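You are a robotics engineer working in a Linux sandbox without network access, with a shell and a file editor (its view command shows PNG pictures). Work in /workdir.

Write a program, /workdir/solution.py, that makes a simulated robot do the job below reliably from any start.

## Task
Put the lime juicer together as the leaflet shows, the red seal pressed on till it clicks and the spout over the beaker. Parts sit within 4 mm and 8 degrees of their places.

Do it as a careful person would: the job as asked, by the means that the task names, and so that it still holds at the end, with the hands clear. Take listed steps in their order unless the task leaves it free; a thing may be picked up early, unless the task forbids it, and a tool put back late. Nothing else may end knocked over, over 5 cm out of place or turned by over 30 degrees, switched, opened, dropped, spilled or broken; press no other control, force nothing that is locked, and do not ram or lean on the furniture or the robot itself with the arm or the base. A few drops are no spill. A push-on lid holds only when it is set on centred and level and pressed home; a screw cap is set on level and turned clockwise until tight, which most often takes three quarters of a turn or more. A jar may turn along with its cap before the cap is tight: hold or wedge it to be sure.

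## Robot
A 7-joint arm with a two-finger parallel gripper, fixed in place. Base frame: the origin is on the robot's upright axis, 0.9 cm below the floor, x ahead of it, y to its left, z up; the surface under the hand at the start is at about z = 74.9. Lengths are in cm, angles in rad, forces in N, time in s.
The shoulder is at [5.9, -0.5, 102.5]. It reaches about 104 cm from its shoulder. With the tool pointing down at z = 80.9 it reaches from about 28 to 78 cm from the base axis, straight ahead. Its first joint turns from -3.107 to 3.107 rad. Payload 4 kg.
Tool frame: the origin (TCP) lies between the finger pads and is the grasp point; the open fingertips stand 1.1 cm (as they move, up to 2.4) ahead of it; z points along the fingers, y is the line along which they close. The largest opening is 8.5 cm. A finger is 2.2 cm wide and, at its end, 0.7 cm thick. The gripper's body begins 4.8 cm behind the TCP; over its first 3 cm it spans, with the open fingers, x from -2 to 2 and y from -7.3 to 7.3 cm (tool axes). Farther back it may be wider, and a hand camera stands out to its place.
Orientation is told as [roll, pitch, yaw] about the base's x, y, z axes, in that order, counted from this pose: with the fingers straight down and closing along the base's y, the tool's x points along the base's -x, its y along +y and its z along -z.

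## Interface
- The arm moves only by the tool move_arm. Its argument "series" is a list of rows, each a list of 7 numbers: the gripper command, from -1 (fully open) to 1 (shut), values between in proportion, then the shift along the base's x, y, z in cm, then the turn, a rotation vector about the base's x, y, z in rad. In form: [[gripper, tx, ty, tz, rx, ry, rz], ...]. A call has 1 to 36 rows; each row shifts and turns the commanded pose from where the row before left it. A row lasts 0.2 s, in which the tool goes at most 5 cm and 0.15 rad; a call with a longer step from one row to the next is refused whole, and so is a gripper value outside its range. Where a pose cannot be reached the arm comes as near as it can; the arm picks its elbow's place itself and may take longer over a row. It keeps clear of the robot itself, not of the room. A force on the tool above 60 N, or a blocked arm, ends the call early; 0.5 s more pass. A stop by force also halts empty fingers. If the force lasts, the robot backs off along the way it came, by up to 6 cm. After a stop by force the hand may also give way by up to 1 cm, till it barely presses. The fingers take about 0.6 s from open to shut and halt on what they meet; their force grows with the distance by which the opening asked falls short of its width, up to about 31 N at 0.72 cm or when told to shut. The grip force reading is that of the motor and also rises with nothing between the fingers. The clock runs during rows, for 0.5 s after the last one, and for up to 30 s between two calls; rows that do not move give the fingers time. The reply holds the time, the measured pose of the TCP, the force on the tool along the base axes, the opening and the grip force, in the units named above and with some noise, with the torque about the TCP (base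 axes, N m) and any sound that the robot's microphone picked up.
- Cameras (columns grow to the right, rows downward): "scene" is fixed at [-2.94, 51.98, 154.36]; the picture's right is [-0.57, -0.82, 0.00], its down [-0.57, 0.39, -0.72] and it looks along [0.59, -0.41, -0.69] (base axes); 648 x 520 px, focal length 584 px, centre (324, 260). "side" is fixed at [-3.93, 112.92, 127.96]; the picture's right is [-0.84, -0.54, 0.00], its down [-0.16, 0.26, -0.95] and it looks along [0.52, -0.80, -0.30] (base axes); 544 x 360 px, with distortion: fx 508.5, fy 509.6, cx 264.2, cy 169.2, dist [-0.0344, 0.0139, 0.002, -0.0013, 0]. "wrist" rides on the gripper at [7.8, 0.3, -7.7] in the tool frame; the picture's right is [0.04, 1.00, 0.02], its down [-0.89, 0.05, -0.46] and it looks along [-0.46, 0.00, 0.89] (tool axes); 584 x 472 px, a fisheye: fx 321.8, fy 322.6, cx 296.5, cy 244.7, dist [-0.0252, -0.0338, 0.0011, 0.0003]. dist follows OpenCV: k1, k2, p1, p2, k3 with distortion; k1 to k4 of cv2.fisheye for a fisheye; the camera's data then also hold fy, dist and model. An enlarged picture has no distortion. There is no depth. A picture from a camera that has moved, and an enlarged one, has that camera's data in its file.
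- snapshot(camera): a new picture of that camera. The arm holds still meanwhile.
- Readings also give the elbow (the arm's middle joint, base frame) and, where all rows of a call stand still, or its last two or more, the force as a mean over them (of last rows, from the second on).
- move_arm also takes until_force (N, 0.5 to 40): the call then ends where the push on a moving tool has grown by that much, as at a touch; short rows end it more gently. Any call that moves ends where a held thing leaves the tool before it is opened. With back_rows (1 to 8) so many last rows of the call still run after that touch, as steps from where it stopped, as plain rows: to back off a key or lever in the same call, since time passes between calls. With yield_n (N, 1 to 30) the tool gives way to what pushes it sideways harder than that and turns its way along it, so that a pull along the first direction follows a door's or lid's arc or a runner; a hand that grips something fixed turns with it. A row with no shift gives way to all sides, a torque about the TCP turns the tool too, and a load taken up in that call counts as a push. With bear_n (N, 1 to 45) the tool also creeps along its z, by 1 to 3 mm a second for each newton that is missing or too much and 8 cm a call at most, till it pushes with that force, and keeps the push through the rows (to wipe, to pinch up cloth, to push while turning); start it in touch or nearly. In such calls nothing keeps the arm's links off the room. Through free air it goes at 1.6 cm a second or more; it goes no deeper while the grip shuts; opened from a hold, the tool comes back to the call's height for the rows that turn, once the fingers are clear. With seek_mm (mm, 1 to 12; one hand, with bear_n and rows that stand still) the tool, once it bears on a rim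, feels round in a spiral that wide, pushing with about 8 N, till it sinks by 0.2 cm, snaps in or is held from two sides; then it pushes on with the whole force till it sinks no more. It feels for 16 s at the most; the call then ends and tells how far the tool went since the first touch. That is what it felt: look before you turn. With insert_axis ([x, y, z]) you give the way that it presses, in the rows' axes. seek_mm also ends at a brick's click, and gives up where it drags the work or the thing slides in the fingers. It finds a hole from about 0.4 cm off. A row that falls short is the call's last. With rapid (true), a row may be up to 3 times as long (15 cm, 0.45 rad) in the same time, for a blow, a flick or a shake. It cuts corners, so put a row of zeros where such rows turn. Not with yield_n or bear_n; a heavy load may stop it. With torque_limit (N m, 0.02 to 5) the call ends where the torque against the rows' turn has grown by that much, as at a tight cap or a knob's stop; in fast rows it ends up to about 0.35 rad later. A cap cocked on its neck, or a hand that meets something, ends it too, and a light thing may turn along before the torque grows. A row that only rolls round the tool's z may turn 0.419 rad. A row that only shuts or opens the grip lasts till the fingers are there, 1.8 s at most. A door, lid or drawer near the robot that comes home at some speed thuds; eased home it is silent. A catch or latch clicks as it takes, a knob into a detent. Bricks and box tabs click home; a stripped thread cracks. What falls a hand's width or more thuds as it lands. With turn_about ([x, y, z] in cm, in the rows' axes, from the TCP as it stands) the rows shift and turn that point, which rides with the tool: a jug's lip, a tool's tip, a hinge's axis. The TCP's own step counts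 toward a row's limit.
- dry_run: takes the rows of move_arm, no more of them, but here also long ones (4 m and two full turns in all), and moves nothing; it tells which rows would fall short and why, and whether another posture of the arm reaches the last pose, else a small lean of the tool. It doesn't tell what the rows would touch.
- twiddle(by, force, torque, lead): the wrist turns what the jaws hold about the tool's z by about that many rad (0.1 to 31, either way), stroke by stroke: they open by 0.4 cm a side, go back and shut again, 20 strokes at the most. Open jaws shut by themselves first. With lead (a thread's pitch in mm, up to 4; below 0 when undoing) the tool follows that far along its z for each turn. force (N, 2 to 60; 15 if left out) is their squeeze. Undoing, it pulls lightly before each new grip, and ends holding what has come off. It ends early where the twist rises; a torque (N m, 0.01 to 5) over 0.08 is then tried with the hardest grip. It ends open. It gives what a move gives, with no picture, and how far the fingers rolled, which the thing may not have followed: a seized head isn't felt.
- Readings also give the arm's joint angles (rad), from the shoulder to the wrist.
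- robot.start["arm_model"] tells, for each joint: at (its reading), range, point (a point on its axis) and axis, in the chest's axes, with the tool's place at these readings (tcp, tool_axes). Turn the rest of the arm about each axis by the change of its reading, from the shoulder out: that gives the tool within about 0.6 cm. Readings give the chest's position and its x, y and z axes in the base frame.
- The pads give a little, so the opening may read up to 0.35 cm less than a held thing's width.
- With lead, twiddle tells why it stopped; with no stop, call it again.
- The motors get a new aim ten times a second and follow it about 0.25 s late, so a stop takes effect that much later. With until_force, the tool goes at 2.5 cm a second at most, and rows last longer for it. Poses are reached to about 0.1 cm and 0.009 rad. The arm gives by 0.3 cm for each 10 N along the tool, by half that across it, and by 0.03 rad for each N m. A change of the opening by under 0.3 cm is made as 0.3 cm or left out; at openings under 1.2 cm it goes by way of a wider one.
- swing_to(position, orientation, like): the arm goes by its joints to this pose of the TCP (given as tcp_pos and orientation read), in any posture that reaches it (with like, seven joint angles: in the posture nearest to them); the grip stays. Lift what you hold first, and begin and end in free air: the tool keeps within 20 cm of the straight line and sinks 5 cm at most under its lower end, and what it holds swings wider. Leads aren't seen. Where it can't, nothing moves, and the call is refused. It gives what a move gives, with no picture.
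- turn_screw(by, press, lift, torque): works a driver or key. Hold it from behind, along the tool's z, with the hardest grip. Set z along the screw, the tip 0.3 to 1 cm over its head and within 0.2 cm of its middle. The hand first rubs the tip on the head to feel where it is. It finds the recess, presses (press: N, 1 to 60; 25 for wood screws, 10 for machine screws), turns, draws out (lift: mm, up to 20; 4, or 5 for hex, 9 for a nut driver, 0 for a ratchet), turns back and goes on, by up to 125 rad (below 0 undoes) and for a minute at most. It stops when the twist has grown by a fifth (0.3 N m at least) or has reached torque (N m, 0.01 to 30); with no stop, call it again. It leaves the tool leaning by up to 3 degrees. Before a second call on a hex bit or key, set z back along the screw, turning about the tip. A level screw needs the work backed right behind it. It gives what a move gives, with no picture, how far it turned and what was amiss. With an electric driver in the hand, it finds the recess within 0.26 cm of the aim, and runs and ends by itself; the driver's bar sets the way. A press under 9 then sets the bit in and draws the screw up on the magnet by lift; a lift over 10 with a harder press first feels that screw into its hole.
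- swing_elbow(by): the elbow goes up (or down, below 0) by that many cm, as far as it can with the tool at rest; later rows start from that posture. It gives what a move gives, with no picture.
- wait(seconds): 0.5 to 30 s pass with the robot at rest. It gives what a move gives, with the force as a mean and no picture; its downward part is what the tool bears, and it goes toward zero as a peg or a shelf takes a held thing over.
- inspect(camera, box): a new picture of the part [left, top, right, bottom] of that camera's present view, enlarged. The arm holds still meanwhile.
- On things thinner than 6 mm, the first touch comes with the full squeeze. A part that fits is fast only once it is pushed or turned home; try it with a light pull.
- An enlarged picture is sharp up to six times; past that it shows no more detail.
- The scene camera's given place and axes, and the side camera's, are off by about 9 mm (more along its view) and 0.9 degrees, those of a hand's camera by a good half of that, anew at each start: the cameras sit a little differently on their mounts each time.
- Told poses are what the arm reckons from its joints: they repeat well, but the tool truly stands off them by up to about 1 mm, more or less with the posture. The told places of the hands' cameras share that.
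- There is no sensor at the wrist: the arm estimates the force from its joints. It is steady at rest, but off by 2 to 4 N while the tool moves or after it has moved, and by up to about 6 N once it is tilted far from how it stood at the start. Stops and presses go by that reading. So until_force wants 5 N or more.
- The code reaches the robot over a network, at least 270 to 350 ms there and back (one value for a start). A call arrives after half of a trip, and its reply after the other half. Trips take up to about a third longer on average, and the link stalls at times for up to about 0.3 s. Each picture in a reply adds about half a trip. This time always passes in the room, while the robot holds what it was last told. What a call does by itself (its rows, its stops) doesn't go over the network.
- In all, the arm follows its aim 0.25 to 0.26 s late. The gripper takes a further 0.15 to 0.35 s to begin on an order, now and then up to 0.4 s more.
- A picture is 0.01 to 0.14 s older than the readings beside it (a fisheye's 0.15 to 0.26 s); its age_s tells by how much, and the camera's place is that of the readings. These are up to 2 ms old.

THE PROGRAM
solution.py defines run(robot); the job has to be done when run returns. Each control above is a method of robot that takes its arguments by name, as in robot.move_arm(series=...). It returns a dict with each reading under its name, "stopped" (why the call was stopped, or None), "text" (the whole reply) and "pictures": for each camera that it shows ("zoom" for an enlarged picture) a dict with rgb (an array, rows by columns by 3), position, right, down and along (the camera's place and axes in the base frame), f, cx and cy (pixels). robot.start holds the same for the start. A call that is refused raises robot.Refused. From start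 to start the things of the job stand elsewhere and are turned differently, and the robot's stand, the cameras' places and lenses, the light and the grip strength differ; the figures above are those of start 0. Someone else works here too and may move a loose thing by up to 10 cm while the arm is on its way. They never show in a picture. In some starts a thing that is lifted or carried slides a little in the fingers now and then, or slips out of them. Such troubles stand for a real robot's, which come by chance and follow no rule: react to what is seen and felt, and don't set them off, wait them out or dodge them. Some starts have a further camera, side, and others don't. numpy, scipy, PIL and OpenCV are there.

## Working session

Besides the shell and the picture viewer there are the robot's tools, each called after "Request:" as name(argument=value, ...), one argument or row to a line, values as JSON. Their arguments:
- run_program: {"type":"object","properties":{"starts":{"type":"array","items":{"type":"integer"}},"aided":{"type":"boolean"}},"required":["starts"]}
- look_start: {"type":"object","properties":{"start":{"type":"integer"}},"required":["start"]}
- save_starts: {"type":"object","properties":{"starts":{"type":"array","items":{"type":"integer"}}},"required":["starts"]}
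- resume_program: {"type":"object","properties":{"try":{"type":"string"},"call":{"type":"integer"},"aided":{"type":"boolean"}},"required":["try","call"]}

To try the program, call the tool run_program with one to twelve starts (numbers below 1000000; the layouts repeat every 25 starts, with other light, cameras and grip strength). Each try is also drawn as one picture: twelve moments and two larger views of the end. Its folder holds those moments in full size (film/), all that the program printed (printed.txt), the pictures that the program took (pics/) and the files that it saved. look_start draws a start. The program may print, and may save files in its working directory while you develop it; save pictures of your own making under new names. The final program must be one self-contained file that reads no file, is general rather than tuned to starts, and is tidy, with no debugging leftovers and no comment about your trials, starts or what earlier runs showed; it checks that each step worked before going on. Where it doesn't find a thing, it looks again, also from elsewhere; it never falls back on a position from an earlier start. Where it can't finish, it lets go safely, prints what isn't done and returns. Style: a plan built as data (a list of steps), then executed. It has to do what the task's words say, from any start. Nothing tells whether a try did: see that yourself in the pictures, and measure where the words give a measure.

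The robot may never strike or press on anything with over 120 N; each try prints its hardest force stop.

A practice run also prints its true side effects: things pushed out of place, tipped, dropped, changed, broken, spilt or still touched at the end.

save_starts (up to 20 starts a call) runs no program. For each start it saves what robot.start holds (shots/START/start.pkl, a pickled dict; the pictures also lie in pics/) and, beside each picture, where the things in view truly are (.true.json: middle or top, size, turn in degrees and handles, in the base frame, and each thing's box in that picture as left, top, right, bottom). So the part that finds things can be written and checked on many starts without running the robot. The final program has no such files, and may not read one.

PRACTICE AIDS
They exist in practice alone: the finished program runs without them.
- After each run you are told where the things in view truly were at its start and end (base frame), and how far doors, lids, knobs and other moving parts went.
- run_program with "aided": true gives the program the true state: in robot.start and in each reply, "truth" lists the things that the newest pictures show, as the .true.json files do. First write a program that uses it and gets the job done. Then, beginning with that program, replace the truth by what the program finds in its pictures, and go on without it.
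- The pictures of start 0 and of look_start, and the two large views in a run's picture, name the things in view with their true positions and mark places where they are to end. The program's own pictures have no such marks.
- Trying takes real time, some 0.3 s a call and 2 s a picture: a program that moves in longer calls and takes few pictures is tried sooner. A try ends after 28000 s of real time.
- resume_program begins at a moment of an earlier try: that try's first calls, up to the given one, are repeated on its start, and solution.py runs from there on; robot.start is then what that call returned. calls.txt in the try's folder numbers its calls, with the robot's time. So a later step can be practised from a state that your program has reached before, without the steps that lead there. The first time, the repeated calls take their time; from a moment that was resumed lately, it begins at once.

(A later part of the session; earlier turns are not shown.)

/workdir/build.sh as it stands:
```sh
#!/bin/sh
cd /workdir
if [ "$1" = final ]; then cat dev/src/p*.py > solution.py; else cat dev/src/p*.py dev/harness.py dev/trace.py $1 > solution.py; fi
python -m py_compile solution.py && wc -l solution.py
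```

```bash
cd /workdir && ./build.sh && cat sm.sh hs.sh lg.sh && cat dev/harness.py dev/trace.py | head -120
```

```text
2068 solution.py
#!/bin/bash
for d in /workdir/runs/$1*; do echo "== $(basename $d) $(grep '^END' $d/debug.txt) $(grep '^RESULT' $d/debug.txt)"; awk '/>> carry_out/{s=$3} /TROUBLE|REFUSED|Error|heard: [^s]|>> put_down|>> push_free|>> give_up|>> fit_any/{sub(/.*q3 [-0-9.]*/,""); print "   " s ":" substr($0,1,150)} />> lower/{if($3>.4&&s!="cone")print "   " s ": blocked " $3}' $d/debug.txt; done
#!/bin/bash
for d in /workdir/runs/$1*; do echo "== $(basename $d) $(grep '^END' $d/debug.txt)"; grep "^DROP\|TROUBLE\|Error\|>> spots\|>> fit_any\|>> examine\|>> best_rest\|examine views\|examine<" $d/debug.txt | grep -v "slipped out\|examine None" | sed 's/  */ /g; s/>> //; s/fit_any_way views/faw/; s/from \[[^]]*\]//; s/middle //; s/ d \[.*//; s/<[a-z_<>]*//' | cut -c1-130 | head -${N:-60}; done
#!/bin/bash
# usage: lg.sh run from-pattern [to-pattern]
sed -n "/$2/,${3:+/}${3:-\$}${3:+/}p" /workdir/runs/$1*/debug.txt | sed 's/stopped in row \([0-9]*\): the force on the tool changed by as much.*tool got/TOUCH \1/; s/until_force/uf/; s/  */ /g; s/\[ /[/g; s/ move_//' | grep -v '^ File\|~~~\|^ r = f' | cut -c1-${W:-190}


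# ---- dev harness
import sys, pickle, time, os
sys.path.insert(0, '/workdir/dev')
from basic import axes
np.set_printoptions(precision=2, suppress=True, linewidth=220)
LOG = []; TRUTH = {}
_dbg = open('debug.txt', 'w')
def dbg(*a): print(*a, file=_dbg, flush=True)
class Spy:
    def __init__(s, r):
        s.r = r; s.start = r.start; s.Refused = r.Refused; s.last = r.start; s.n = 0
        for t in r.start.get('truth') or []: TRUTH[t['name'].split()[-1]] = t
    def __getattr__(s, name):
        def call(**k):
            s.n += 1
            try: r = getattr(s.r, name)(**k)
            except s.Refused as e: dbg('   REFUSED', name, e); raise
            for t in r.get('truth') or []: TRUTH[t['name'].split()[-1]] = t
            if 'tcp_pos' in r:
                s.last = r
                extra = [l for l in r['text'].split('\n') if l.split(':')[0] not in ('clock', 'tcp_pos', 'orientation', 'contact_force', 'mean force', 'wrist_torque', 'grip_width', 'grasp_force', 'joint angles', 'elbow', 'chest position', 'chest axes', 'stops so far', "joints allow a turn about the tool's z of")]
                dbg('   #%d' % s.n, name[:5], len(k.get('series', [])), {a: b for a, b in k.items() if a not in ('series', 'position', 'orientation', 'like')} or '', 't', r['clock'], np.array(r['tcp_pos']), 'F', np.round(r.get('mean force', r['contact_force']), 1), 'w', r['grip_width'], r['grasp_force'], 'q3', r['joint angles'][2], 'ez %.0f' % r['elbow'][2], *extra)
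            return r
        return call
_look = Arm.look
def look(self, points=None):
    v = _look(self, points)
    f = sys._getframe(1)
    v.index = len(LOG)
    LOG.append(dict(tag=f.f_code.co_name, jpg=cv2.imencode('.png', v.rgb)[1], state={k: (x and (x.name, x.pose, x.scale)) if k == 'held' else x for k, x in v.__dict__.items() if k not in ('rgb', 'mount')}, mount=self.mount.copy(), truth=dict(TRUTH)))
    return v
Arm.look = look
def save(**extra): pickle.dump(dict(views=LOG, **extra), open('log.pkl', 'wb'))
def tbody(n, s=None):
    t = axes([TRUTH[n]])[n]
    return Body(n, pose([*t['c'][:2], t['z0']], UP * t['yaw']), s or TRUTH['base']['size'][0] / 20.8)
import traceback
def _d(a, b):
    w = np.degrees(turn_between(a, b))
    return '%s rot %s' % ((b - a)[:3, 3], w.round(1))
def _vs_truth(b):
    if b.name not in TRUTH or b.name == 'leaflet': return ''
    t = tbody(b.name, 1); r = b.shape.repeat
    return ' | vs truth %s' % (b.position - t.position) + (' yaw %.1f' % np.degrees(wrap(yaw_of(b.pose) - yaw_of(t.pose), r)) if r else '')
_fit = Fit.__init__
def fit_init(self, guess, views, *a, **k):
    _fit(self, guess, views, *a, **k)
    f = sys._getframe(1); names = []
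    while f and len(names) < 3: names.append(f.f_code.co_name); f = f.f_back
    if 'find' in names or 'find_turn' in names or 'fit_any_way' in names: return
    dbg('FIT', guess.name, '<'.join(n for n in names if n not in ('fit', 'w')), 'views', [v.index for v in views], 'm %.2f/%.2f n %d' % (self.match, self.worst, self.seen), 'd', _d(guess.pose, self.body.pose), _vs_truth(self.body))
    for v in views: LOG[v.index].setdefault('fits', []).append((guess.name, self.body.pose, self.body.scale, guess.pose))
Fit.__init__ = fit_init
def traced(owner, name, show=None):
    f = getattr(owner, name) if owner else globals()[name]
    def w(*a, **k):
        if not show: dbg('>>', name, *[getattr(x, 'part', '') for x in a[1:2]], 'cpu %.0f' % time.process_time())
        r = f(*a, **k)
        if show: dbg('>>', name, show(a, r))
        return r
    if owner: setattr(owner, name, w)
    else: globals()[name] = w
for _n in ('carry_out', 'pick', 'insert', 'release', 'press', 'check_seat', 'fetch', 'recover', 'put_down', 'push_free', 'give_up', 'review', 'pick_by_edge'):
    if hasattr(Job, _n): traced(Job, _n)
traced(Eyes, 'survey')
def _tt(b): t = TRUTH[b.name]; return 'middle %s tilt %.0f | truth %s tilt %d' % (b.middle, np.degrees(tilt_of(b.pose)), t['centre'], t['tilt'])
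def _faw(a, r):
    for v in a[2]: LOG[v.index].setdefault('fits', []).append((r.body.name, r.body.pose, r.body.scale, a[0].pose))
    LOG[a[2][0].index]['hunt'] = [(b.name, b.pose, b.scale) for b in [a[0], *a[3]]]
    return 'views %s from %s m %.2f/%.2f %s' % ([v.index for v in a[2]], a[0].middle, r.match, r.worst, _tt(r.body))
traced(None, 'fit_any_way', _faw)
traced(Eyes, 'examine', lambda a, r: r[1] and _tt(r[1]))
traced(Survey, 'spots', lambda a, r: [(q - TRUTH[a[1]]['centre']).round(1).tolist() for q in r])
traced(None, 'best_rest', lambda a, r: 'tool %s %s tilt %.2f' % (r[0][:3, 3], hand_angles(r[0]), tilt_of(a[0].arm.load_at(r[0]).pose)))
traced(Eyes, 'find_turn', lambda a, r: _vs_truth(r))
traced(Job, 'lower', lambda a, r: r)
traced(Survey, 'find', lambda a, r: '%s %.2f %s' % (a[1], r[0], r[1] and (str(r[1].position) + _vs_truth(r[1]))))
traced(None, 'best_grasp', lambda a, g: g and 'cost %.2f %s lean %.2f pick %s place %s' % (g.cost, g.grip, hand_angles(g.hold)[1], np.array([*vars(g.pick).values()]), np.array([*vars(g.place).values()])))
def _tinit(self, *a):
    Exception.__init__(self, *a); dbg('!! TROUBLE', *a)
Trouble.__init__ = _tinit
_run = run
def run(robot):
    spy = Spy(robot)
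    try: _run(spy)
    except Exception:
        dbg(traceback.format_exc()); print(traceback.format_exc()[-400:])
    save(truth=dict(TRUTH)); dbg('END cpu %.0f' % time.process_time())
    for t in TRUTH.values(): dbg('T', t)
    b = tbody('base') if 'base' in TRUTH else None
    if b:
        out = []
        for st in PLAN:
            if st.part not in TRUTH: continue
            p = tbody(st.part); d = p.position - b.to_world(np.array(st.seat)); tw = np.degrees(wrap(yaw_of(p.pose) - yaw_of(b.pose), max(st.period, np.pi / 3))) if st.period else 0
            out.append('%s %.2f/%+.2f/%d/%d' % (st.part[:4], np.hypot(*d[:2]), d[2], TRUTH[st.part]['tilt'], tw))
        dbg('RESULT', ' '.join(out))
```

Request:
run_program(
  starts=[135,136,137,138,139,140,141,142,143,144,145,146],
  aided=true,
)

```text
start 135: the program ran to its end; ended at 620 s after 322 calls; force stops 0; side effects: none; picture: runs/027_start135/film.png
truly, at the start (base frame, cm): juicer base middle [65.4, -20.0, 82.1], turned 47.0 degrees; juice beaker middle [48.6, -23.4, 78.2], turned -169.0 degrees; juice bowl middle [73.4, 2.8, 76.2], turned 72.0 degrees; pulp sieve middle [47.7, 16.1, 75.6], turned 55.0 degrees; drive coupling middle [46.9, -13.0, 75.7], turned 102.0 degrees; reamer cone middle [60.4, -0.9, 76.3], turned -7.0 degrees; splash guard middle [57.1, -42.7, 76.6], turned 179.0 degrees; juicer lid middle [81.0, -43.2, 75.8], turned 104.0 degrees; shaft seal middle [62.5, 11.6, 74.6], turned 43.0 degrees
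truly, at the end (base frame, cm): juicer base middle [65.4, -19.9, 82.1], turned 47.0 degrees; juice beaker middle [69.6, -15.4, 79.2], turned -91.0 degrees; juice bowl middle [64.2, -21.3, 87.6], turned 47.0 degrees; pulp sieve middle [63.0, -22.5, 89.6], turned 12.0 degrees; drive coupling middle [63.0, -22.4, 89.1], turned 47.0 degrees; reamer cone middle [63.1, -22.4, 90.9], turned -14.0 degrees; splash guard middle [63.0, -22.5, 92.3], turned -165.0 degrees; juicer lid middle [63.0, -22.4, 95.7], turned 113.0 degrees; shaft seal middle [63.0, -22.4, 87.2], turned -7.0 degrees
lid: the lid has slipped out of the fingers
The juicer is put together.

start 136: the program ran to its end; ended at 553 s after 281 calls; force stops 0; side effects: none; picture: runs/027_start136/film.png
truly, at the start (base frame, cm): juicer base middle [56.2, 2.1, 81.9], turned -102.0 degrees; juice beaker middle [44.1, -13.7, 77.8], turned 91.0 degrees; juice bowl middle [60.8, 19.6, 75.7], turned 173.0 degrees; pulp sieve middle [64.3, -29.6, 75.1], turned -38.0 degrees; drive coupling middle [49.2, 18.2, 75.2], turned -121.0 degrees; reamer cone middle [34.2, -10.3, 75.8], turned 37.0 degrees; splash guard middle [37.0, -31.5, 76.1], turned 75.0 degrees; juicer lid middle [38.1, 42.5, 75.3], turned 129.0 degrees; shaft seal middle [55.2, 33.3, 74.0], turned -55.0 degrees
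truly, at the end (base frame, cm): juicer base middle [56.2, 2.1, 81.9], turned -102.0 degrees; juice beaker middle [54.9, -4.3, 78.8], turned 4.0 degrees; juice bowl middle [56.6, 4.0, 87.7], turned -102.0 degrees; pulp sieve middle [57.0, 5.6, 89.8], turned -4.0 degrees; drive coupling middle [57.0, 5.7, 89.3], turned -162.0 degrees; reamer cone middle [57.0, 5.7, 91.2], turned 78.0 degrees; splash guard middle [56.9, 5.7, 92.6], turned 138.0 degrees; juicer lid middle [56.9, 5.7, 96.2], turned 72.0 degrees; shaft seal middle [56.9, 5.6, 87.3], turned -82.0 degrees
The juicer is put together.

start 137: the program ran to its end; ended at 515 s after 273 calls; force stops 0; side effects: none; picture: runs/027_start137/film.png
truly, at the start (base frame, cm): juicer base middle [63.9, 5.3, 81.4], turned -37.0 degrees; juice beaker middle [45.9, -16.9, 77.3], turned -142.0 degrees; juice bowl middle [60.6, 33.0, 75.2], turned -113.0 degrees; pulp sieve middle [42.2, 37.2, 74.6], turned 12.0 degrees; drive coupling middle [49.3, -7.2, 74.7], turned 61.0 degrees; reamer cone middle [41.6, 13.7, 75.3], turned -102.0 degrees; splash guard middle [67.3, -19.4, 75.6], turned 34.0 degrees; juicer lid middle [41.9, -32.4, 74.8], turned 159.0 degrees; shaft seal middle [44.1, 8.6, 73.5], turned -146.0 degrees
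truly, at the end (base frame, cm): juicer base middle [63.9, 5.3, 81.4], turned -37.0 degrees; juice beaker middle [69.2, 1.3, 78.4], turned -148.0 degrees; juice bowl middle [62.4, 6.4, 87.2], turned -37.0 degrees; pulp sieve middle [61.0, 7.5, 89.3], turned -41.0 degrees; drive coupling middle [61.0, 7.5, 88.8], turned 83.0 degrees; reamer cone middle [61.0, 7.5, 90.7], turned -97.0 degrees; splash guard middle [61.0, 7.5, 92.2], turned 58.0 degrees; juicer lid middle [61.0, 7.5, 95.7], turned -148.0 degrees; shaft seal middle [61.0, 7.5, 86.8], turned -95.0 degrees
The juicer is put together.

start 138: the program ran to its end; ended at 595 s after 300 calls; force stops 0; side effects: none; picture: runs/027_start138/film.png
truly, at the start (base frame, cm): juicer base middle [56.9, -5.4, 82.7], turned -104.0 degrees; juice beaker middle [72.0, -7.4, 78.8], turned -19.0 degrees; juice bowl middle [67.2, 25.0, 76.8], turned 131.0 degrees; pulp sieve middle [59.8, -27.4, 76.2], turned 144.0 degrees; drive coupling middle [72.4, -1.4, 76.3], turned 121.0 degrees; reamer cone middle [40.4, -0.7, 76.9], turned -114.0 degrees; splash guard middle [39.5, -17.9, 77.1], turned 28.0 degrees; juicer lid middle [44.4, 30.6, 76.4], turned 157.0 degrees; shaft seal middle [51.0, 15.4, 75.2], turned 62.0 degrees
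truly, at the end (base frame, cm): juicer base middle [56.9, -5.4, 82.7], turned -104.0 degrees; juice beaker middle [55.4, -11.5, 79.8], turned -122.0 degrees; juice bowl middle [57.3, -3.5, 88.3], turned -103.0 degrees; pulp sieve middle [57.7, -2.0, 90.3], turned 161.0 degrees; drive coupling middle [57.7, -2.0, 89.9], turned 136.0 degrees; reamer cone middle [57.8, -1.9, 91.7], turned -44.0 degrees; splash guard middle [57.7, -2.0, 93.0], turned 45.0 degrees; juicer lid middle [57.7, -2.0, 96.5], turned 114.0 degrees; shaft seal middle [57.7, -2.0, 87.9], turned -37.0 degrees
seal: the seal is not where it was
The juicer is put together.

start 139: the program ran to its end; ended at 960 s after 334 calls; force stops 0; side effects: none; picture: runs/027_start139/film.png
truly, at the start (base frame, cm): juicer base middle [73.2, -6.0, 82.4], turned 123.0 degrees; juice beaker middle [54.5, -13.1, 78.5], turned 145.0 degrees; juice bowl middle [74.6, 20.6, 76.5], turned -54.0 degrees; pulp sieve middle [82.7, -28.2, 75.9], turned -131.0 degrees; drive coupling middle [46.8, -21.1, 76.0], turned -60.0 degrees; reamer cone middle [49.9, -3.8, 76.6], turned 46.0 degrees; splash guard middle [51.6, -36.0, 76.8], turned 70.0 degrees; juicer lid middle [52.9, 36.4, 76.1], turned 172.0 degrees; shaft seal middle [46.3, 1.8, 74.9], turned 23.0 degrees
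truly, at the end (base frame, cm): juicer base middle [73.2, -6.0, 82.4], turned 123.0 degrees; juice beaker middle [69.7, -0.7, 79.5], turned 104.0 degrees; juice bowl middle [74.3, -7.6, 88.0], turned 123.0 degrees; pulp sieve middle [75.2, -9.0, 90.0], turned -99.0 degrees; drive coupling middle [42.2, -21.3, 76.0], turned -52.0 degrees; reamer cone middle [49.9, -3.8, 76.6], turned 46.0 degrees; splash guard middle [51.6, -36.0, 76.8], turned 70.0 degrees; juicer lid middle [52.9, 36.4, 76.1], turned 172.0 degrees; shaft seal middle [75.1, -8.9, 87.6], turned 70.0 degrees
coupling: the coupling has slipped out of the fingers
coupling: the hand cannot get at the coupling
coupling: the hand cannot get at the coupling
coupling: the hand cannot get at the coupling
coupling: the hand cannot get at the coupling
coupling: the hand cannot get at the coupling
coupling: the hand cannot get at the coupling
coupling: the hand cannot get at the coupling
Not done: coupling, cone, guard, lid

start 140: the program ran to its end; ended at 546 s after 283 calls; force stops 0; side effects: none; picture: runs/027_start140/film.png
truly, at the start (base frame, cm): juicer base middle [64.6, -11.8, 82.6], turned -88.0 degrees; juice beaker middle [39.8, -27.3, 78.7], turned 110.0 degrees; juice bowl middle [55.5, 13.5, 76.7], turned 45.0 degrees; pulp sieve middle [51.4, -44.3, 76.2], turned 60.0 degrees; drive coupling middle [32.5, -2.0, 76.3], turned 70.0 degrees; reamer cone middle [43.4, -4.9, 76.9], turned -140.0 degrees; splash guard middle [36.3, 13.4, 77.1], turned 10.0 degrees; juicer lid middle [67.2, -38.2, 76.4], turned -66.0 degrees; shaft seal middle [59.1, -0.9, 75.2], turned 66.0 degrees
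truly, at the end (base frame, cm): juicer base middle [64.6, -11.8, 82.6], turned -88.0 degrees; juice beaker middle [64.8, -17.9, 79.7], turned 69.0 degrees; juice bowl middle [64.5, -10.1, 88.0], turned -88.0 degrees; pulp sieve middle [64.5, -8.4, 89.9], turned 108.0 degrees; drive coupling middle [64.5, -8.4, 89.5], turned 92.0 degrees; reamer cone middle [64.5, -8.4, 91.2], turned -148.0 degrees; splash guard middle [64.6, -8.4, 92.6], turned -33.0 degrees; juicer lid middle [64.6, -8.4, 95.9], turned -49.0 degrees; shaft seal middle [64.5, -8.4, 87.6], turned 84.0 degrees
The juicer is put together.

start 141: the program ran to its end; ended at 596 s after 303 calls; force stops 0; side effects: none; picture: runs/027_start141/film.png
truly, at the start (base frame, cm): juicer base middle [45.8, -13.1, 81.6], turned 162.0 degrees; juice beaker middle [41.2, -32.2, 77.8], turned -2.0 degrees; juice bowl middle [59.3, 6.4, 75.7], turned 71.0 degrees; pulp sieve middle [72.3, -36.6, 75.2], turned 109.0 degrees; drive coupling middle [67.2, -7.6, 75.2], turned 105.0 degrees; reamer cone middle [34.7, -24.6, 75.9], turned 143.0 degrees; splash guard middle [40.3, -52.4, 76.1], turned 78.0 degrees; juicer lid middle [39.2, 12.3, 75.4], turned 75.0 degrees; shaft seal middle [32.4, -10.4, 74.1], turned -94.0 degrees
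truly, at the end (base frame, cm): juicer base middle [45.8, -13.1, 81.6], turned 162.0 degrees; juice beaker middle [39.7, -11.2, 78.7], turned 26.0 degrees; juice bowl middle [47.6, -13.7, 87.2], turned 162.0 degrees; pulp sieve middle [49.0, -14.2, 89.2], turned 149.0 degrees; drive coupling middle [49.0, -14.2, 88.7], turned 42.0 degrees; reamer cone middle [49.1, -14.2, 90.5], turned 162.0 degrees; splash guard middle [49.0, -14.3, 91.9], turned 119.0 degrees; juicer lid middle [49.0, -14.3, 95.3], turned 42.0 degrees; shaft seal middle [49.0, -14.2, 86.8], turned 115.0 degrees
seal: the seal is not where it was
The juicer is put together.

start 142: the program ran to its end; ended at 593 s after 303 calls; force stops 0; side effects: none; picture: runs/027_start142/film.png
truly, at the start (base frame, cm): juicer base middle [76.3, 0.6, 82.1], turned -81.0 degrees; juice beaker middle [43.7, 14.3, 78.3], turned -146.0 degrees; juice bowl middle [62.7, 37.2, 76.2], turned 91.0 degrees; pulp sieve middle [44.5, 29.6, 75.7], turned -108.0 degrees; drive coupling middle [64.3, -11.8, 75.8], turned -123.0 degrees; reamer cone middle [47.4, 6.7, 76.4], turned -169.0 degrees; splash guard middle [54.2, -3.3, 76.6], turned 151.0 degrees; juicer lid middle [62.3, -31.7, 75.9], turned 84.0 degrees; shaft seal middle [40.6, 7.7, 74.7], turned -68.0 degrees
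truly, at the end (base frame, cm): juicer base middle [76.3, 0.6, 82.1], turned -81.0 degrees; juice beaker middle [77.4, -5.5, 79.2], turned -33.0 degrees; juice bowl middle [76.0, 2.3, 87.6], turned -81.0 degrees; pulp sieve middle [75.8, 4.0, 89.5], turned -115.0 degrees; drive coupling middle [75.8, 4.0, 89.1], turned -81.0 degrees; reamer cone middle [75.9, 3.9, 90.9], turned -81.0 degrees; splash guard middle [75.8, 3.9, 92.2], turned 129.0 degrees; juicer lid middle [75.8, 3.9, 95.6], turned 123.0 degrees; shaft seal middle [75.8, 4.0, 87.2], turned 1.0 degrees
The juicer is put together.

start 143: the program ran to its end; ended at 739 s after 364 calls; force stops 0; side effects: none; picture: runs/027_start143/film.png
truly, at the start (base frame, cm): juicer base middle [70.0, -2.1, 81.8], turned 37.0 degrees; juice beaker middle [46.1, -5.1, 77.7], turned -166.0 degrees; juice bowl middle [67.4, 31.6, 75.5], turned 98.0 degrees; pulp sieve middle [72.1, -21.7, 74.9], turned 64.0 degrees; drive coupling middle [75.2, 13.5, 75.0], turned 170.0 degrees; reamer cone middle [47.6, 11.2, 75.6], turned 156.0 degrees; splash guard middle [51.2, 28.9, 75.9], turned 11.0 degrees; juicer lid middle [49.0, -18.0, 75.1], turned -7.0 degrees; shaft seal middle [66.0, 20.2, 73.8], turned 57.0 degrees
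truly, at the end (base frame, cm): juicer base middle [70.1, -2.1, 81.8], turned 37.0 degrees; juice beaker middle [75.4, 1.9, 78.7], turned -88.0 degrees; juice bowl middle [68.6, -3.3, 87.7], turned 37.0 degrees; pulp sieve middle [67.2, -4.3, 89.8], turned 85.0 degrees; drive coupling middle [67.1, -4.3, 89.3], turned 156.0 degrees; reamer cone middle [67.1, -4.2, 91.2], turned 156.0 degrees; splash guard middle [67.1, -4.3, 92.7], turned -7.0 degrees; juicer lid middle [67.1, -4.3, 96.3], turned 14.0 degrees; shaft seal middle [67.1, -4.3, 87.2], turned -24.0 degrees
bowl: the bowl is not where it was
guard: the guard has slipped out of the fingers
guard: the guard has slipped out of the fingers
The juicer is put together.

start 144: the program ran to its end; ended at 573 s after 291 calls; force stops 0; side effects: none; picture: runs/027_start144/film.png
truly, at the start (base frame, cm): juicer base middle [68.1, -8.8, 82.1], turned 108.0 degrees; juice beaker middle [38.0, -12.5, 78.2], turned 176.0 degrees; juice bowl middle [69.3, -30.6, 76.1], turned 17.0 degrees; pulp sieve middle [58.8, 17.8, 75.6], turned 8.0 degrees; drive coupling middle [36.3, 4.7, 75.6], turned -145.0 degrees; reamer cone middle [42.2, -2.9, 76.3], turned 79.0 degrees; splash guard middle [42.1, 25.8, 76.5], turned 104.0 degrees; juicer lid middle [44.4, -35.9, 75.8], turned -86.0 degrees; shaft seal middle [50.8, -9.6, 74.5], turned 122.0 degrees
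truly, at the end (base frame, cm): juicer base middle [68.1, -8.8, 82.1], turned 108.0 degrees; juice beaker middle [66.2, -2.8, 79.2], turned -75.0 degrees; juice bowl middle [68.7, -10.6, 87.8], turned 108.0 degrees; pulp sieve middle [69.3, -12.2, 89.7], turned -50.0 degrees; drive coupling middle [69.2, -12.1, 89.3], turned -132.0 degrees; reamer cone middle [69.3, -12.1, 91.1], turned 108.0 degrees; splash guard middle [69.3, -12.2, 92.5], turned 30.0 degrees; juicer lid middle [69.4, -12.1, 96.0], turned -53.0 degrees; shaft seal middle [69.2, -12.1, 87.3], turned 93.0 degrees
The juicer is put together.

start 145: the program ran to its end; ended at 1072 s after 498 calls; force stops 0; side effects: none; picture: runs/027_start145/film.png
truly, at the start (base frame, cm): juicer base middle [60.2, -11.1, 82.1], turned -176.0 degrees; juice beaker middle [65.0, -41.1, 78.3], turned 75.0 degrees; juice bowl middle [56.6, -59.7, 76.3], turned -154.0 degrees; pulp sieve middle [47.0, 19.8, 75.8], turned -7.0 degrees; drive coupling middle [46.0, -22.6, 75.8], turned -175.0 degrees; reamer cone middle [53.0, -36.7, 76.5], turned -29.0 degrees; splash guard middle [68.8, -28.1, 76.7], turned 71.0 degrees; juicer lid middle [66.8, 11.8, 76.0], turned -80.0 degrees; shaft seal middle [42.4, 0.4, 74.8], turned -53.0 degrees
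truly, at the end (base frame, cm): juicer base middle [60.2, -11.1, 82.1], turned -176.0 degrees; juice beaker middle [54.1, -11.5, 79.2], turned -60.0 degrees; juice bowl middle [62.1, -11.0, 87.5], turned -176.0 degrees; pulp sieve middle [63.7, -10.9, 89.4], turned -29.0 degrees; drive coupling middle [63.6, -10.9, 89.0], turned -176.0 degrees; reamer cone middle [63.7, -10.9, 90.7], turned 4.0 degrees; splash guard middle [63.7, -10.7, 92.0], turned 106.0 degrees; juicer lid middle [63.8, -10.7, 95.3], turned -104.0 degrees; shaft seal middle [63.6, -10.8, 87.1], turned -61.0 degrees
beaker: the beaker is not where it was
beaker: the beaker has slipped out of the fingers
beaker: the beaker has slipped out of the fingers
beaker: the beaker has slipped out of the fingers
sieve: the sieve has slipped out of the fingers
The juicer is put together.

start 146: the program ran to its end; ended at 543 s after 286 calls; force stops 0; side effects: none; picture: runs/027_start146/film.png
truly, at the start (base frame, cm): juicer base middle [71.8, -4.0, 81.3], turned 35.0 degrees; juice beaker middle [62.7, -24.8, 77.3], turned 123.0 degrees; juice bowl middle [58.9, -42.8, 75.2], turned -80.0 degrees; pulp sieve middle [74.3, 18.2, 74.7], turned 84.0 degrees; drive coupling middle [48.3, -16.9, 74.7], turned -67.0 degrees; reamer cone middle [52.1, 7.8, 75.4], turned 17.0 degrees; splash guard middle [80.2, -28.7, 75.6], turned 44.0 degrees; juicer lid middle [55.1, 24.5, 74.9], turned 157.0 degrees; shaft seal middle [45.4, 5.5, 73.6], turned 8.0 degrees
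truly, at the end (base frame, cm): juicer base middle [71.8, -4.0, 81.3], turned 35.0 degrees; juice beaker middle [77.2, -0.3, 78.3], turned -171.0 degrees; juice bowl middle [70.3, -5.1, 87.1], turned 35.0 degrees; pulp sieve middle [69.0, -6.1, 89.1], turned 29.0 degrees; drive coupling middle [68.9, -6.1, 88.6], turned -25.0 degrees; reamer cone middle [69.0, -6.1, 90.5], turned 35.0 degrees; splash guard middle [68.9, -6.1, 91.9], turned 79.0 degrees; juicer lid middle [68.9, -6.1, 95.4], turned 120.0 degrees; shaft seal middle [68.9, -6.1, 86.6], turned -24.0 degrees
The juicer is put together.
```

```bash
cd /workdir; ./sm.sh 027 | cut -c1-200 | head -70; W=200 ./lg.sh 027_start139 'slipped out' 'give_up' | grep -v '^ #\|FIT\|>> find' | head -30; grep '^T' runs/027_start139/debug.txt | grep coupl
```

```text
== 027_start135 END cpu 73 RESULT beak 0.15/-0.05/0/0 seal 0.08/+0.03/0/0 bowl 0.12/-0.02/0/0 siev 0.14/+0.05/0/0 coup 0.08/-0.02/0/0 cone 0.02/+0.04/0/-1 guar 0.14/-0.01/0/0 lid 0.08/-0.05/0/0
   lid: ez 125 heard: thud stopped in row 11: the held thing left the tool; the commanded pose is now the measured one
   lid:!! TROUBLE the lid has slipped out of the fingers
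   lid:>> fit_any_way views [90, 91] from [ 80.42 -44.18  75.85] m 0.88/0.87 middle [ 80.56 -44.04  75.79] tilt 0 | truth [80.5, -44.1, 75.8] tilt 0
== 027_start136 END cpu 58 RESULT beak 0.13/-0.00/0/0 seal 0.05/-0.06/0/0 bowl 0.04/-0.06/0/0 siev 0.06/-0.02/0/0 coup 0.09/-0.07/0/0 cone 0.09/-0.07/0/0 guar 0.09/-0.08/0/0 lid 0.09/-0.05/0/0
== 027_start137 END cpu 57 RESULT beak 0.01/-0.00/0/0 seal 0.04/-0.06/0/0 bowl 0.05/-0.06/0/0 siev 0.04/-0.02/0/0 coup 0.04/-0.07/0/0 cone 0.04/-0.07/0/0 guar 0.04/+0.02/0/0 lid 0.04/-0.05/0/0
== 027_start138 END cpu 74 RESULT beak 0.08/+0.03/0/0 seal 0.05/+0.04/0/0 bowl 0.13/+0.00/0/0 siev 0.05/+0.04/0/0 coup 0.05/-0.03/0/0 cone 0.12/+0.01/0/0 guar 0.05/-0.04/0/0 lid 0.05/-0.05/0/0
   seal:!! TROUBLE the seal is not where it was
   seal:>> fit_any_way views [27, 28] from [44.13 22.53 75.23] m 0.72/0.72 middle [44.09 22.5  75.22] tilt 0 | truth [44.1, 22.5, 75.2] tilt 0
== 027_start139 END cpu 444 RESULT beak 0.05/+0.03/0/0 seal 0.04/+0.04/0/0 bowl 0.10/+0.00/0/0 siev 0.11/+0.04/0/0 coup 35.15/-13.63/180/4 cone 25.72/-14.79/0/-17 guar 35.85/-15.94/0/0 lid 50.48/-20.1
   bowl:>> put_down bowl cpu 38
   coupling: ez 140 heard: thud stopped in row 12: the held thing left the tool; the commanded pose is now the measured one
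   coupling:!! TROUBLE the coupling has slipped out of the fingers
   coupling:>> fit_any_way views [61, 62] from [ 42.31 -21.35  76.02] m 0.83/0.83 middle [ 42.3  -21.37  75.91] tilt 180 | truth [42.2, -21.3, 76.0] tilt 180
   coupling:>> push_free coupling cpu 68
   coupling:!! TROUBLE the hand cannot get at the coupling
   coupling:>> fit_any_way views [70, 71] from [ 42.33 -21.37  76.02] m 0.83/0.83 middle [ 42.3  -21.37  75.92] tilt 180 | truth [42.2, -21.3, 76.0] tilt 180
   coupling:>> push_free coupling cpu 126
   coupling:!! TROUBLE the hand cannot get at the coupling
   coupling:>> fit_any_way views [79, 80] from [ 42.27 -21.36  76.02] m 0.81/0.80 middle [ 42.29 -21.37  75.91] tilt 180 | truth [42.2, -21.3, 76.0] tilt 180
   coupling:>> push_free coupling cpu 186
   coupling:!! TROUBLE the hand cannot get at the coupling
   coupling:>> fit_any_way views [88, 89] from [ 42.32 -21.35  76.02] m 0.77/0.76 middle [ 42.29 -21.38  76.04] tilt 0 | truth [42.2, -21.3, 76.0] tilt 180
   coupling:>> push_free coupling cpu 241
   coupling:!! TROUBLE the hand cannot get at the coupling
   coupling:>> fit_any_way views [97, 98] from [ 42.33 -21.39  76.02] m 0.79/0.79 middle [ 42.3  -21.36  75.9 ] tilt 180 | truth [42.2, -21.3, 76.0] tilt 180
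   coupling:>> push_free coupling cpu 295
   coupling:!! TROUBLE the hand cannot get at the coupling
   coupling:>> fit_any_way views [106, 107] from [ 42.3  -21.36  76.02] m 0.83/0.82 middle [ 42.31 -21.35  75.93] tilt 180 | truth [42.2, -21.3, 76.0] tilt 180
   coupling:>> push_free coupling cpu 350
   coupling:!! TROUBLE the hand cannot get at the coupling
   coupling:>> fit_any_way views [115, 116] from [ 42.31 -21.37  76.02] m 0.81/0.80 middle [ 42.29 -21.39  75.94] tilt 180 | truth [42.2, -21.3, 76.0] tilt 180
   coupling:>> push_free coupling cpu 403
   coupling:!! TROUBLE the hand cannot get at the coupling
   coupling:>> give_up coupling cpu 444
== 027_start140 END cpu 58 RESULT beak 0.11/-0.04/0/0 seal 0.05/+0.03/0/0 bowl 0.06/-0.05/0/0 siev 0.05/+0.06/0/0 coup 0.05/-0.02/0/0 cone 0.05/-0.04/0/0 guar 0.13/-0.07/0/0 lid 0.13/-0.05/0/0
== 027_start141 END cpu 72 RESULT beak 0.11/+0.04/0/0 seal 0.09/-0.03/0/0 bowl 0.05/+0.02/0/0 siev 0.09/+0.08/0/0 coup 0.09/+0.01/0/0 cone 0.04/-0.04/0/0 guar 0.16/+0.01/0/0 lid 0.16/-0.05/0/0
   seal:!! TROUBLE the seal is not where it was
   seal:>> fit_any_way views [29, 30] from [32.98 -8.81 74.2 ] m 0.77/0.77 middle [32.89 -8.86 74.19] tilt 1 | truth [32.9, -8.8, 74.1] tilt 0
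== 027_start142 END cpu 62 RESULT beak 0.15/+0.05/0/0 seal 0.05/+0.10/0/0 bowl 0.08/+0.03/0/0 siev 0.05/+0.12/0/0 coup 0.05/+0.05/0/0 cone 0.14/+0.01/0/0 guar 0.07/+0.07/0/0 lid 0.07/+0.05/0/0
   beaker:>> put_down beaker cpu 23
== 027_start143 END cpu 124 RESULT beak 0.06/+0.08/0/0 seal 0.05/+0.05/0/0 bowl 0.06/+0.07/0/0 siev 0.06/+0.07/0/0 coup 0.05/+0.03/0/-1 cone 0.13/+0.01/0/-1 guar 0.05/-0.02/0/0 lid 0.05/-0.05/0/0
   bowl:!! TROUBLE the bowl is not where it was
   bowl:>> fit_any_way views [36, 37] from [73.86 36.79 75.46] m 0.59/0.60 middle [73.78 36.8  75.33] tilt 0 | truth [73.5, 38.6, 75.5] tilt 0
   guard: ez 138 heard: thud stopped in row 10: the held thing left the tool; the commanded pose is now the measured one
   guard:!! TROUBLE the guard has slipped out of the fingers
   guard:>> fit_any_way views [89, 90] from [51.55 28.15 75.85] m 0.51/0.51 middle [51.51 28.16 75.8 ] tilt 0 | truth [51.5, 28.2, 75.9] tilt 0
   guard: ez 135 heard: thud stopped in row 15: the held thing left the tool; the commanded pose is now the measured one
   guard:!! TROUBLE the guard has slipped out of the fingers
   guard:>> fit_any_way views [99, 100] from [58.4  13.09 75.85] m 0.50/0.50 middle [58.32 13.13 75.8 ] tilt 0 | truth [58.3, 13.2, 75.9] tilt 0
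== 027_start144 END cpu 59 RESULT beak 0.12/+0.03/0/0 seal 0.03/-0.02/0/0 bowl 0.05/-0.05/0/0 siev 0.14/-0.03/0/0 coup 0.03/+0.01/0/0 cone 0.12/-0.06/0/0 guar 0.14/-0.02/0/0 lid 0.22/-0.05/0/0
   seal: blocked 2.6826146052188307
== 027_start145 END cpu 157 RESULT beak 0.03/-0.03/0/0 seal 0.09/-0.05/0/0 bowl 0.11/-0.03/0/0 siev 0.16/-0.00/0/0 coup 0.07/+0.02/0/0 cone 0.16/+0.00/0/0 guar 0.23/-0.01/0/0 lid 0.31/-0.05/0/0
   beaker:!! TROUBLE the beaker is not where it was
   beaker:>> fit_any_way views [19, 20] from [ 57.2  -41.71  78.35] m 0.71/0.71 middle [ 57.08 -41.76  78.25] tilt 0 | truth [57.1, -41.8, 78.3] tilt 0
   beaker:!! TROUBLE the beaker has slipped out of the fingers
   beaker:>> fit_any_way views [32, 33] from [55.62 -9.62 79.51] m 0.72/0.69 middle [ 53.53 -11.6   79.76] tilt 15 | truth [53.5, -11.7, 79.7] tilt 15
   beaker:!! TROUBLE the beaker has slipped out of the fingers
   beaker:>> fit_any_way views [43, 44] from [ 57.62 -18.12  77.38] m 0.59/0.59 middle [ 56.83 -16.91  77.77] tilt 104 | truth [56.8, -16.9, 77.8] tilt 104
   beaker:>> push_free beaker cpu 72
   beaker:>> fit_any_way views [48, 49] from [ 58.5  -19.87  77.88] m 0.60/0.55 middle [ 56.34 -20.73  76.91] tilt 91 | truth [56.3, -20.7, 76.9] tilt 91
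   beaker:>> put_down beaker cpu 79
   beaker:!! TROUBLE the beaker has slipped out of the fingers
   beaker:>> fit_any_way views [59, 60] from [53.88  9.38 75.53] m 0.63/0.60 middle [53.62  8.55 76.95] tilt 90 | truth [53.6, 8.5, 77.0] tilt 90
   beaker:>> put_down beaker cpu 96
   beaker:>> fit_any_way views [65, 66] from [53.98  6.07 78.49] m 0.70/0.64 middle [54.01  6.24 78.35] tilt 0 | truth [54.0, 6.2, 78.3] tilt 0
   sieve:!! TROUBLE the sieve has slipped out of the fingers
   sieve:>> fit_any_way views [105, 106] from [47.66  8.31 75.86] m 0.77/0.75 middle [47.58  8.27 75.88] tilt 0 | truth [47.6, 8.3, 75.8] tilt 0
== 027_start146 END cpu 58 RESULT beak 0.08/+0.01/0/0 seal 0.06/+0.09/0/0 bowl 0.04/+0.07/0/0 siev 0.13/+0.16/0/0 coup 0.06/+0.10/0/0 cone 0.13/+0.02/0/0 guar 0.06/+0.04/0/0 lid 0.06/+0.05/0/0
!! TROUBLE the coupling has slipped out of the fingers
>> recover coupling cpu 54
>> survey cpu 54
>> spots [[0.2, -0.1, 1.6], [5.9, 0.2, 14.2], [2.9, 5.9, 14.2]]
>> fit_any_way views [61, 62] from [42.31 -21.35 76.02] m 0.83/0.83 middle [42.3 -21.37 75.91] tilt 180 | truth [42.2, -21.3, 76.0] tilt 180
>> examine middle [42.3 -21.39 75.93] tilt 180 | truth [42.2, -21.3, 76.0] tilt 180
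>> carry_out coupling cpu 67
>> fetch coupling cpu 67
>> best_grasp None
>> best_grasp None
>> push_free coupling cpu 68
>> best_grasp None
>> best_grasp None
>> best_grasp None
>> best_grasp None
>> best_grasp None
>> best_grasp None
>> best_grasp None
>> best_grasp None
>> best_grasp None
>> best_grasp None
>> best_grasp None
>> best_grasp None
>> best_grasp None
>> best_grasp None
>> best_grasp None
>> best_grasp None
>> best_grasp None
>> best_grasp None
>> best_grasp None
T {'name': 'drive coupling', 'centre': [42.2, -21.3, 76.0], 'size': [1.9, 2.2, 3.1], 'yaw': -52.0, 'tilt': 180, 'foot_top_z': [74.4, 77.5]}
```

```bash
cd /workdir && for s in 145 144; do W=210 ./lg.sh 027_start$s 'carry_out guard' 'review' | grep 'FIT\|>> lower\|>> insert\|>> check\|release' | tail -32; done
```

```text
FIT guard locate<fetch views [140] m 0.62/0.63 n 210 d [-0.06 -0.02 0. ] rot [0. 0. 0.] | vs truth [-0.02 0.02 0.02]
FIT guard locate<pick views [140, 141] m 0.56/0.51 n 495 d [-0. 0.01 -0.01] rot [0. 0. 0.] | vs truth [-0.03 0.03 0.01]
FIT guard locate<pick views [142] m 0.57/0.58 n 199 d [-0.03 -0.02 0. ] rot [0. 0. 0.] | vs truth [-0.06 0.01 0.01]
>> insert guard cpu 149
FIT guard measure_held<sight<insert views [143] m 0.70/0.71 n 172 d [-0.11 0.04 -0.24] rot [0.4 1.6 0. ] | vs truth [-0.1 -0.01 0.16]
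FIT base locate<sight views [144] m 0.56/0.57 n 723 d [-0.02 0.01 -0.01] rot [0. 0. -0.2] | vs truth [0. 0.05 -0.02] yaw 0.3
FIT guard measure_held<sight<insert views [145] m 0.72/0.73 n 173 d [0. 0. -0.01] rot [0. -0. 0.] | vs truth [-0.05 -0.01 0.07]
FIT base locate<sight views [146] m 0.56/0.56 n 628 d [0. -0.01 -0.01] rot [0. 0. 0.] | vs truth [0. 0.04 -0.02] yaw 0.3
>> lower 0.08556990404314035
>> release cpu 150
>> check_seat guard cpu 150
FIT base locate<check_seat views [149] m 0.64/0.65 n 729 d [0.03 -0. -0. ] rot [0. 0. 0.] | vs truth [0.04 0.04 -0.03] yaw 0.4
FIT guard locate<check_seat views [147, 148] m 0.65/0.64 n 385 d [0.05 -0.07 -0. ] rot [-0.5 -0.2 0. ] | vs truth [-0.04 -0. 0.03]
FIT lid locate<fetch views [150] m 0.91/0.92 n 128 d [-0. -0.06 0. ] rot [0. 0. 0.] | vs truth [0.01 0.02 0.02]
FIT lid locate<pick views [150, 151] m 0.89/0.87 n 261 d [-0.01 -0. -0.04] rot [0. 0. -0.] | vs truth [-0. 0.02 -0.02]
FIT lid locate<pick views [152] m 0.76/0.77 n 108 d [-0.01 -0.01 0. ] rot [0. 0. -0.] | vs truth [-0.01 0.01 -0.02]
>> insert lid cpu 152
FIT lid measure_held<sight<insert views [153] m 0.76/0.77 n 74 d [-0.05 0.1 0.32] rot [1. -0.1 0. ] | vs truth [-0. 0.08 0.1 ]
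FIT base locate<sight views [154] m 0.70/0.70 n 470 d [-0.03 0.01 -0.01] rot [0. 0. 0.] | vs truth [0.01 0.05 -0.04] yaw 0.4
FIT lid measure_held<sight<insert views [155] m 0.76/0.77 n 74 d [-0. -0.01 0. ] rot [-0. -0. 0.] | vs truth [-0.01 0.07 0.03]
FIT base locate<sight views [156] m 0.71/0.71 n 376 d [0.02 -0.02 0. ] rot [0. 0. 0.] | vs truth [0.03 0.03 -0.04] yaw 0.4
>> lower 0.06427423641308394
>> release cpu 153
>> check_seat lid cpu 153
FIT base locate<check_seat views [159] m 0.82/0.82 n 193 d [0.01 -0.01 0.01] rot [0. 0. 0.] | vs truth [0.04 0.03 -0.03] yaw 0.4
FIT lid locate<check_seat views [157, 158] m 0.81/0.77 n 253 d [0.09 0.15 -0.01] rot [0. 0. 0.] | vs truth [-0.05 0.01 0.01]
FIT guard locate<fetch views [75] m 0.61/0.62 n 238 d [-0.03 0.05 0. ] rot [0. 0. 0.] | vs truth [0.18 -0.01 0.02]
FIT guard locate<pick views [75, 76] m 0.54/0.49 n 496 d [-0. 0. 0.01] rot [0. 0. 0.] | vs truth [0.18 -0.01 0.03]
FIT guard locate<pick views [77] m 0.51/0.52 n 201 d [-0.02 -0.01 0. ] rot [0. 0. 0.] | vs truth [0.16 -0.02 0.03]
>> insert guard cpu 50
FIT guard measure_held<sight<insert views [78] m 0.62/0.63 n 173 d [-0.01 -0.07 -0.02] rot [-0. 0.1 -0. ] | vs truth [0.01 -0.09 0.02]
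FIT base locate<sight views [79] m 0.52/0.52 n 710 d [-0.01 0.01 0.02] rot [0. 0. 0.1] | vs truth [0.07 -0.09 -0.03] yaw 0.0
FIT guard measure_held<sight<insert views [80] m 0.64/0.65 n 174 d [-0. -0.01 0.01] rot [-0. 0.1 0. ] | vs truth [0.07 -0.08 0.05]
FIT base locate<sight views [81] m 0.48/0.49 n 630 d [0.02 0.03 -0. ] rot [0. 0. -0.1] | vs truth [0.09 -0.06 -0.03] yaw -0.1
>> lower 0.11714196606943972
>> release cpu 51
>> check_seat guard cpu 51
FIT base locate<check_seat views [84] m 0.62/0.62 n 778 d [0.03 -0.02 0.01] rot [0. 0. 0.1] | vs truth [0.12 -0.08 -0.02] yaw 0.0
FIT guard locate<check_seat views [82, 83] m 0.56/0.49 n 380 d [0.04 -0.01 -0.05] rot [-0.3 -0. -0. ] | vs truth [0.1 -0.04 0.02]
FIT lid locate<fetch views [85] m 0.90/0.90 n 129 d [-0.1 0.09 0. ] rot [0. 0. 0.] | vs truth [0.07 -0.11 0.02]
FIT lid locate<pick views [85, 86] m 0.80/0.79 n 261 d [-0.02 -0.01 -0.02] rot [0. 0. 0.] | vs truth [0.05 -0.13 0. ]
FIT lid locate<pick views [87] m 0.76/0.78 n 102 d [0.03 0.02 0. ] rot [0. 0. 0.] | vs truth [0.08 -0.1 0. ]
>> insert lid cpu 53
FIT lid measure_held<sight<insert views [88] m 0.73/0.74 n 77 d [-0.04 0.02 0.01] rot [-0. 0.1 -0. ] | vs truth [0.05 -0.1 0.13]
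FIT base locate<sight views [89] m 0.54/0.55 n 369 d [0. 0.01 0.03] rot [0. 0. 0.] | vs truth [0.12 -0.08 0.01] yaw 0.1
FIT lid measure_held<sight<insert views [90] m 0.72/0.73 n 77 d [-0.01 0. -0. ] rot [-0. 0.1 0. ] | vs truth [0.11 -0.08 0.01]
>> lower -0.004508321975521312
>> release cpu 54
>> check_seat lid cpu 54
FIT base locate<check_seat views [93] m 0.72/0.73 n 135 d [-0.01 -0.06 0. ] rot [0. 0. -0.1] | vs truth [0.11 -0.14 0.01] yaw -0.1
FIT lid locate<check_seat views [91, 92] m 0.67/0.66 n 253 d [0.09 0.03 -0.04] rot [-0.6 0.1 0. ] | vs truth [0.05 -0.1 -0.04]
```

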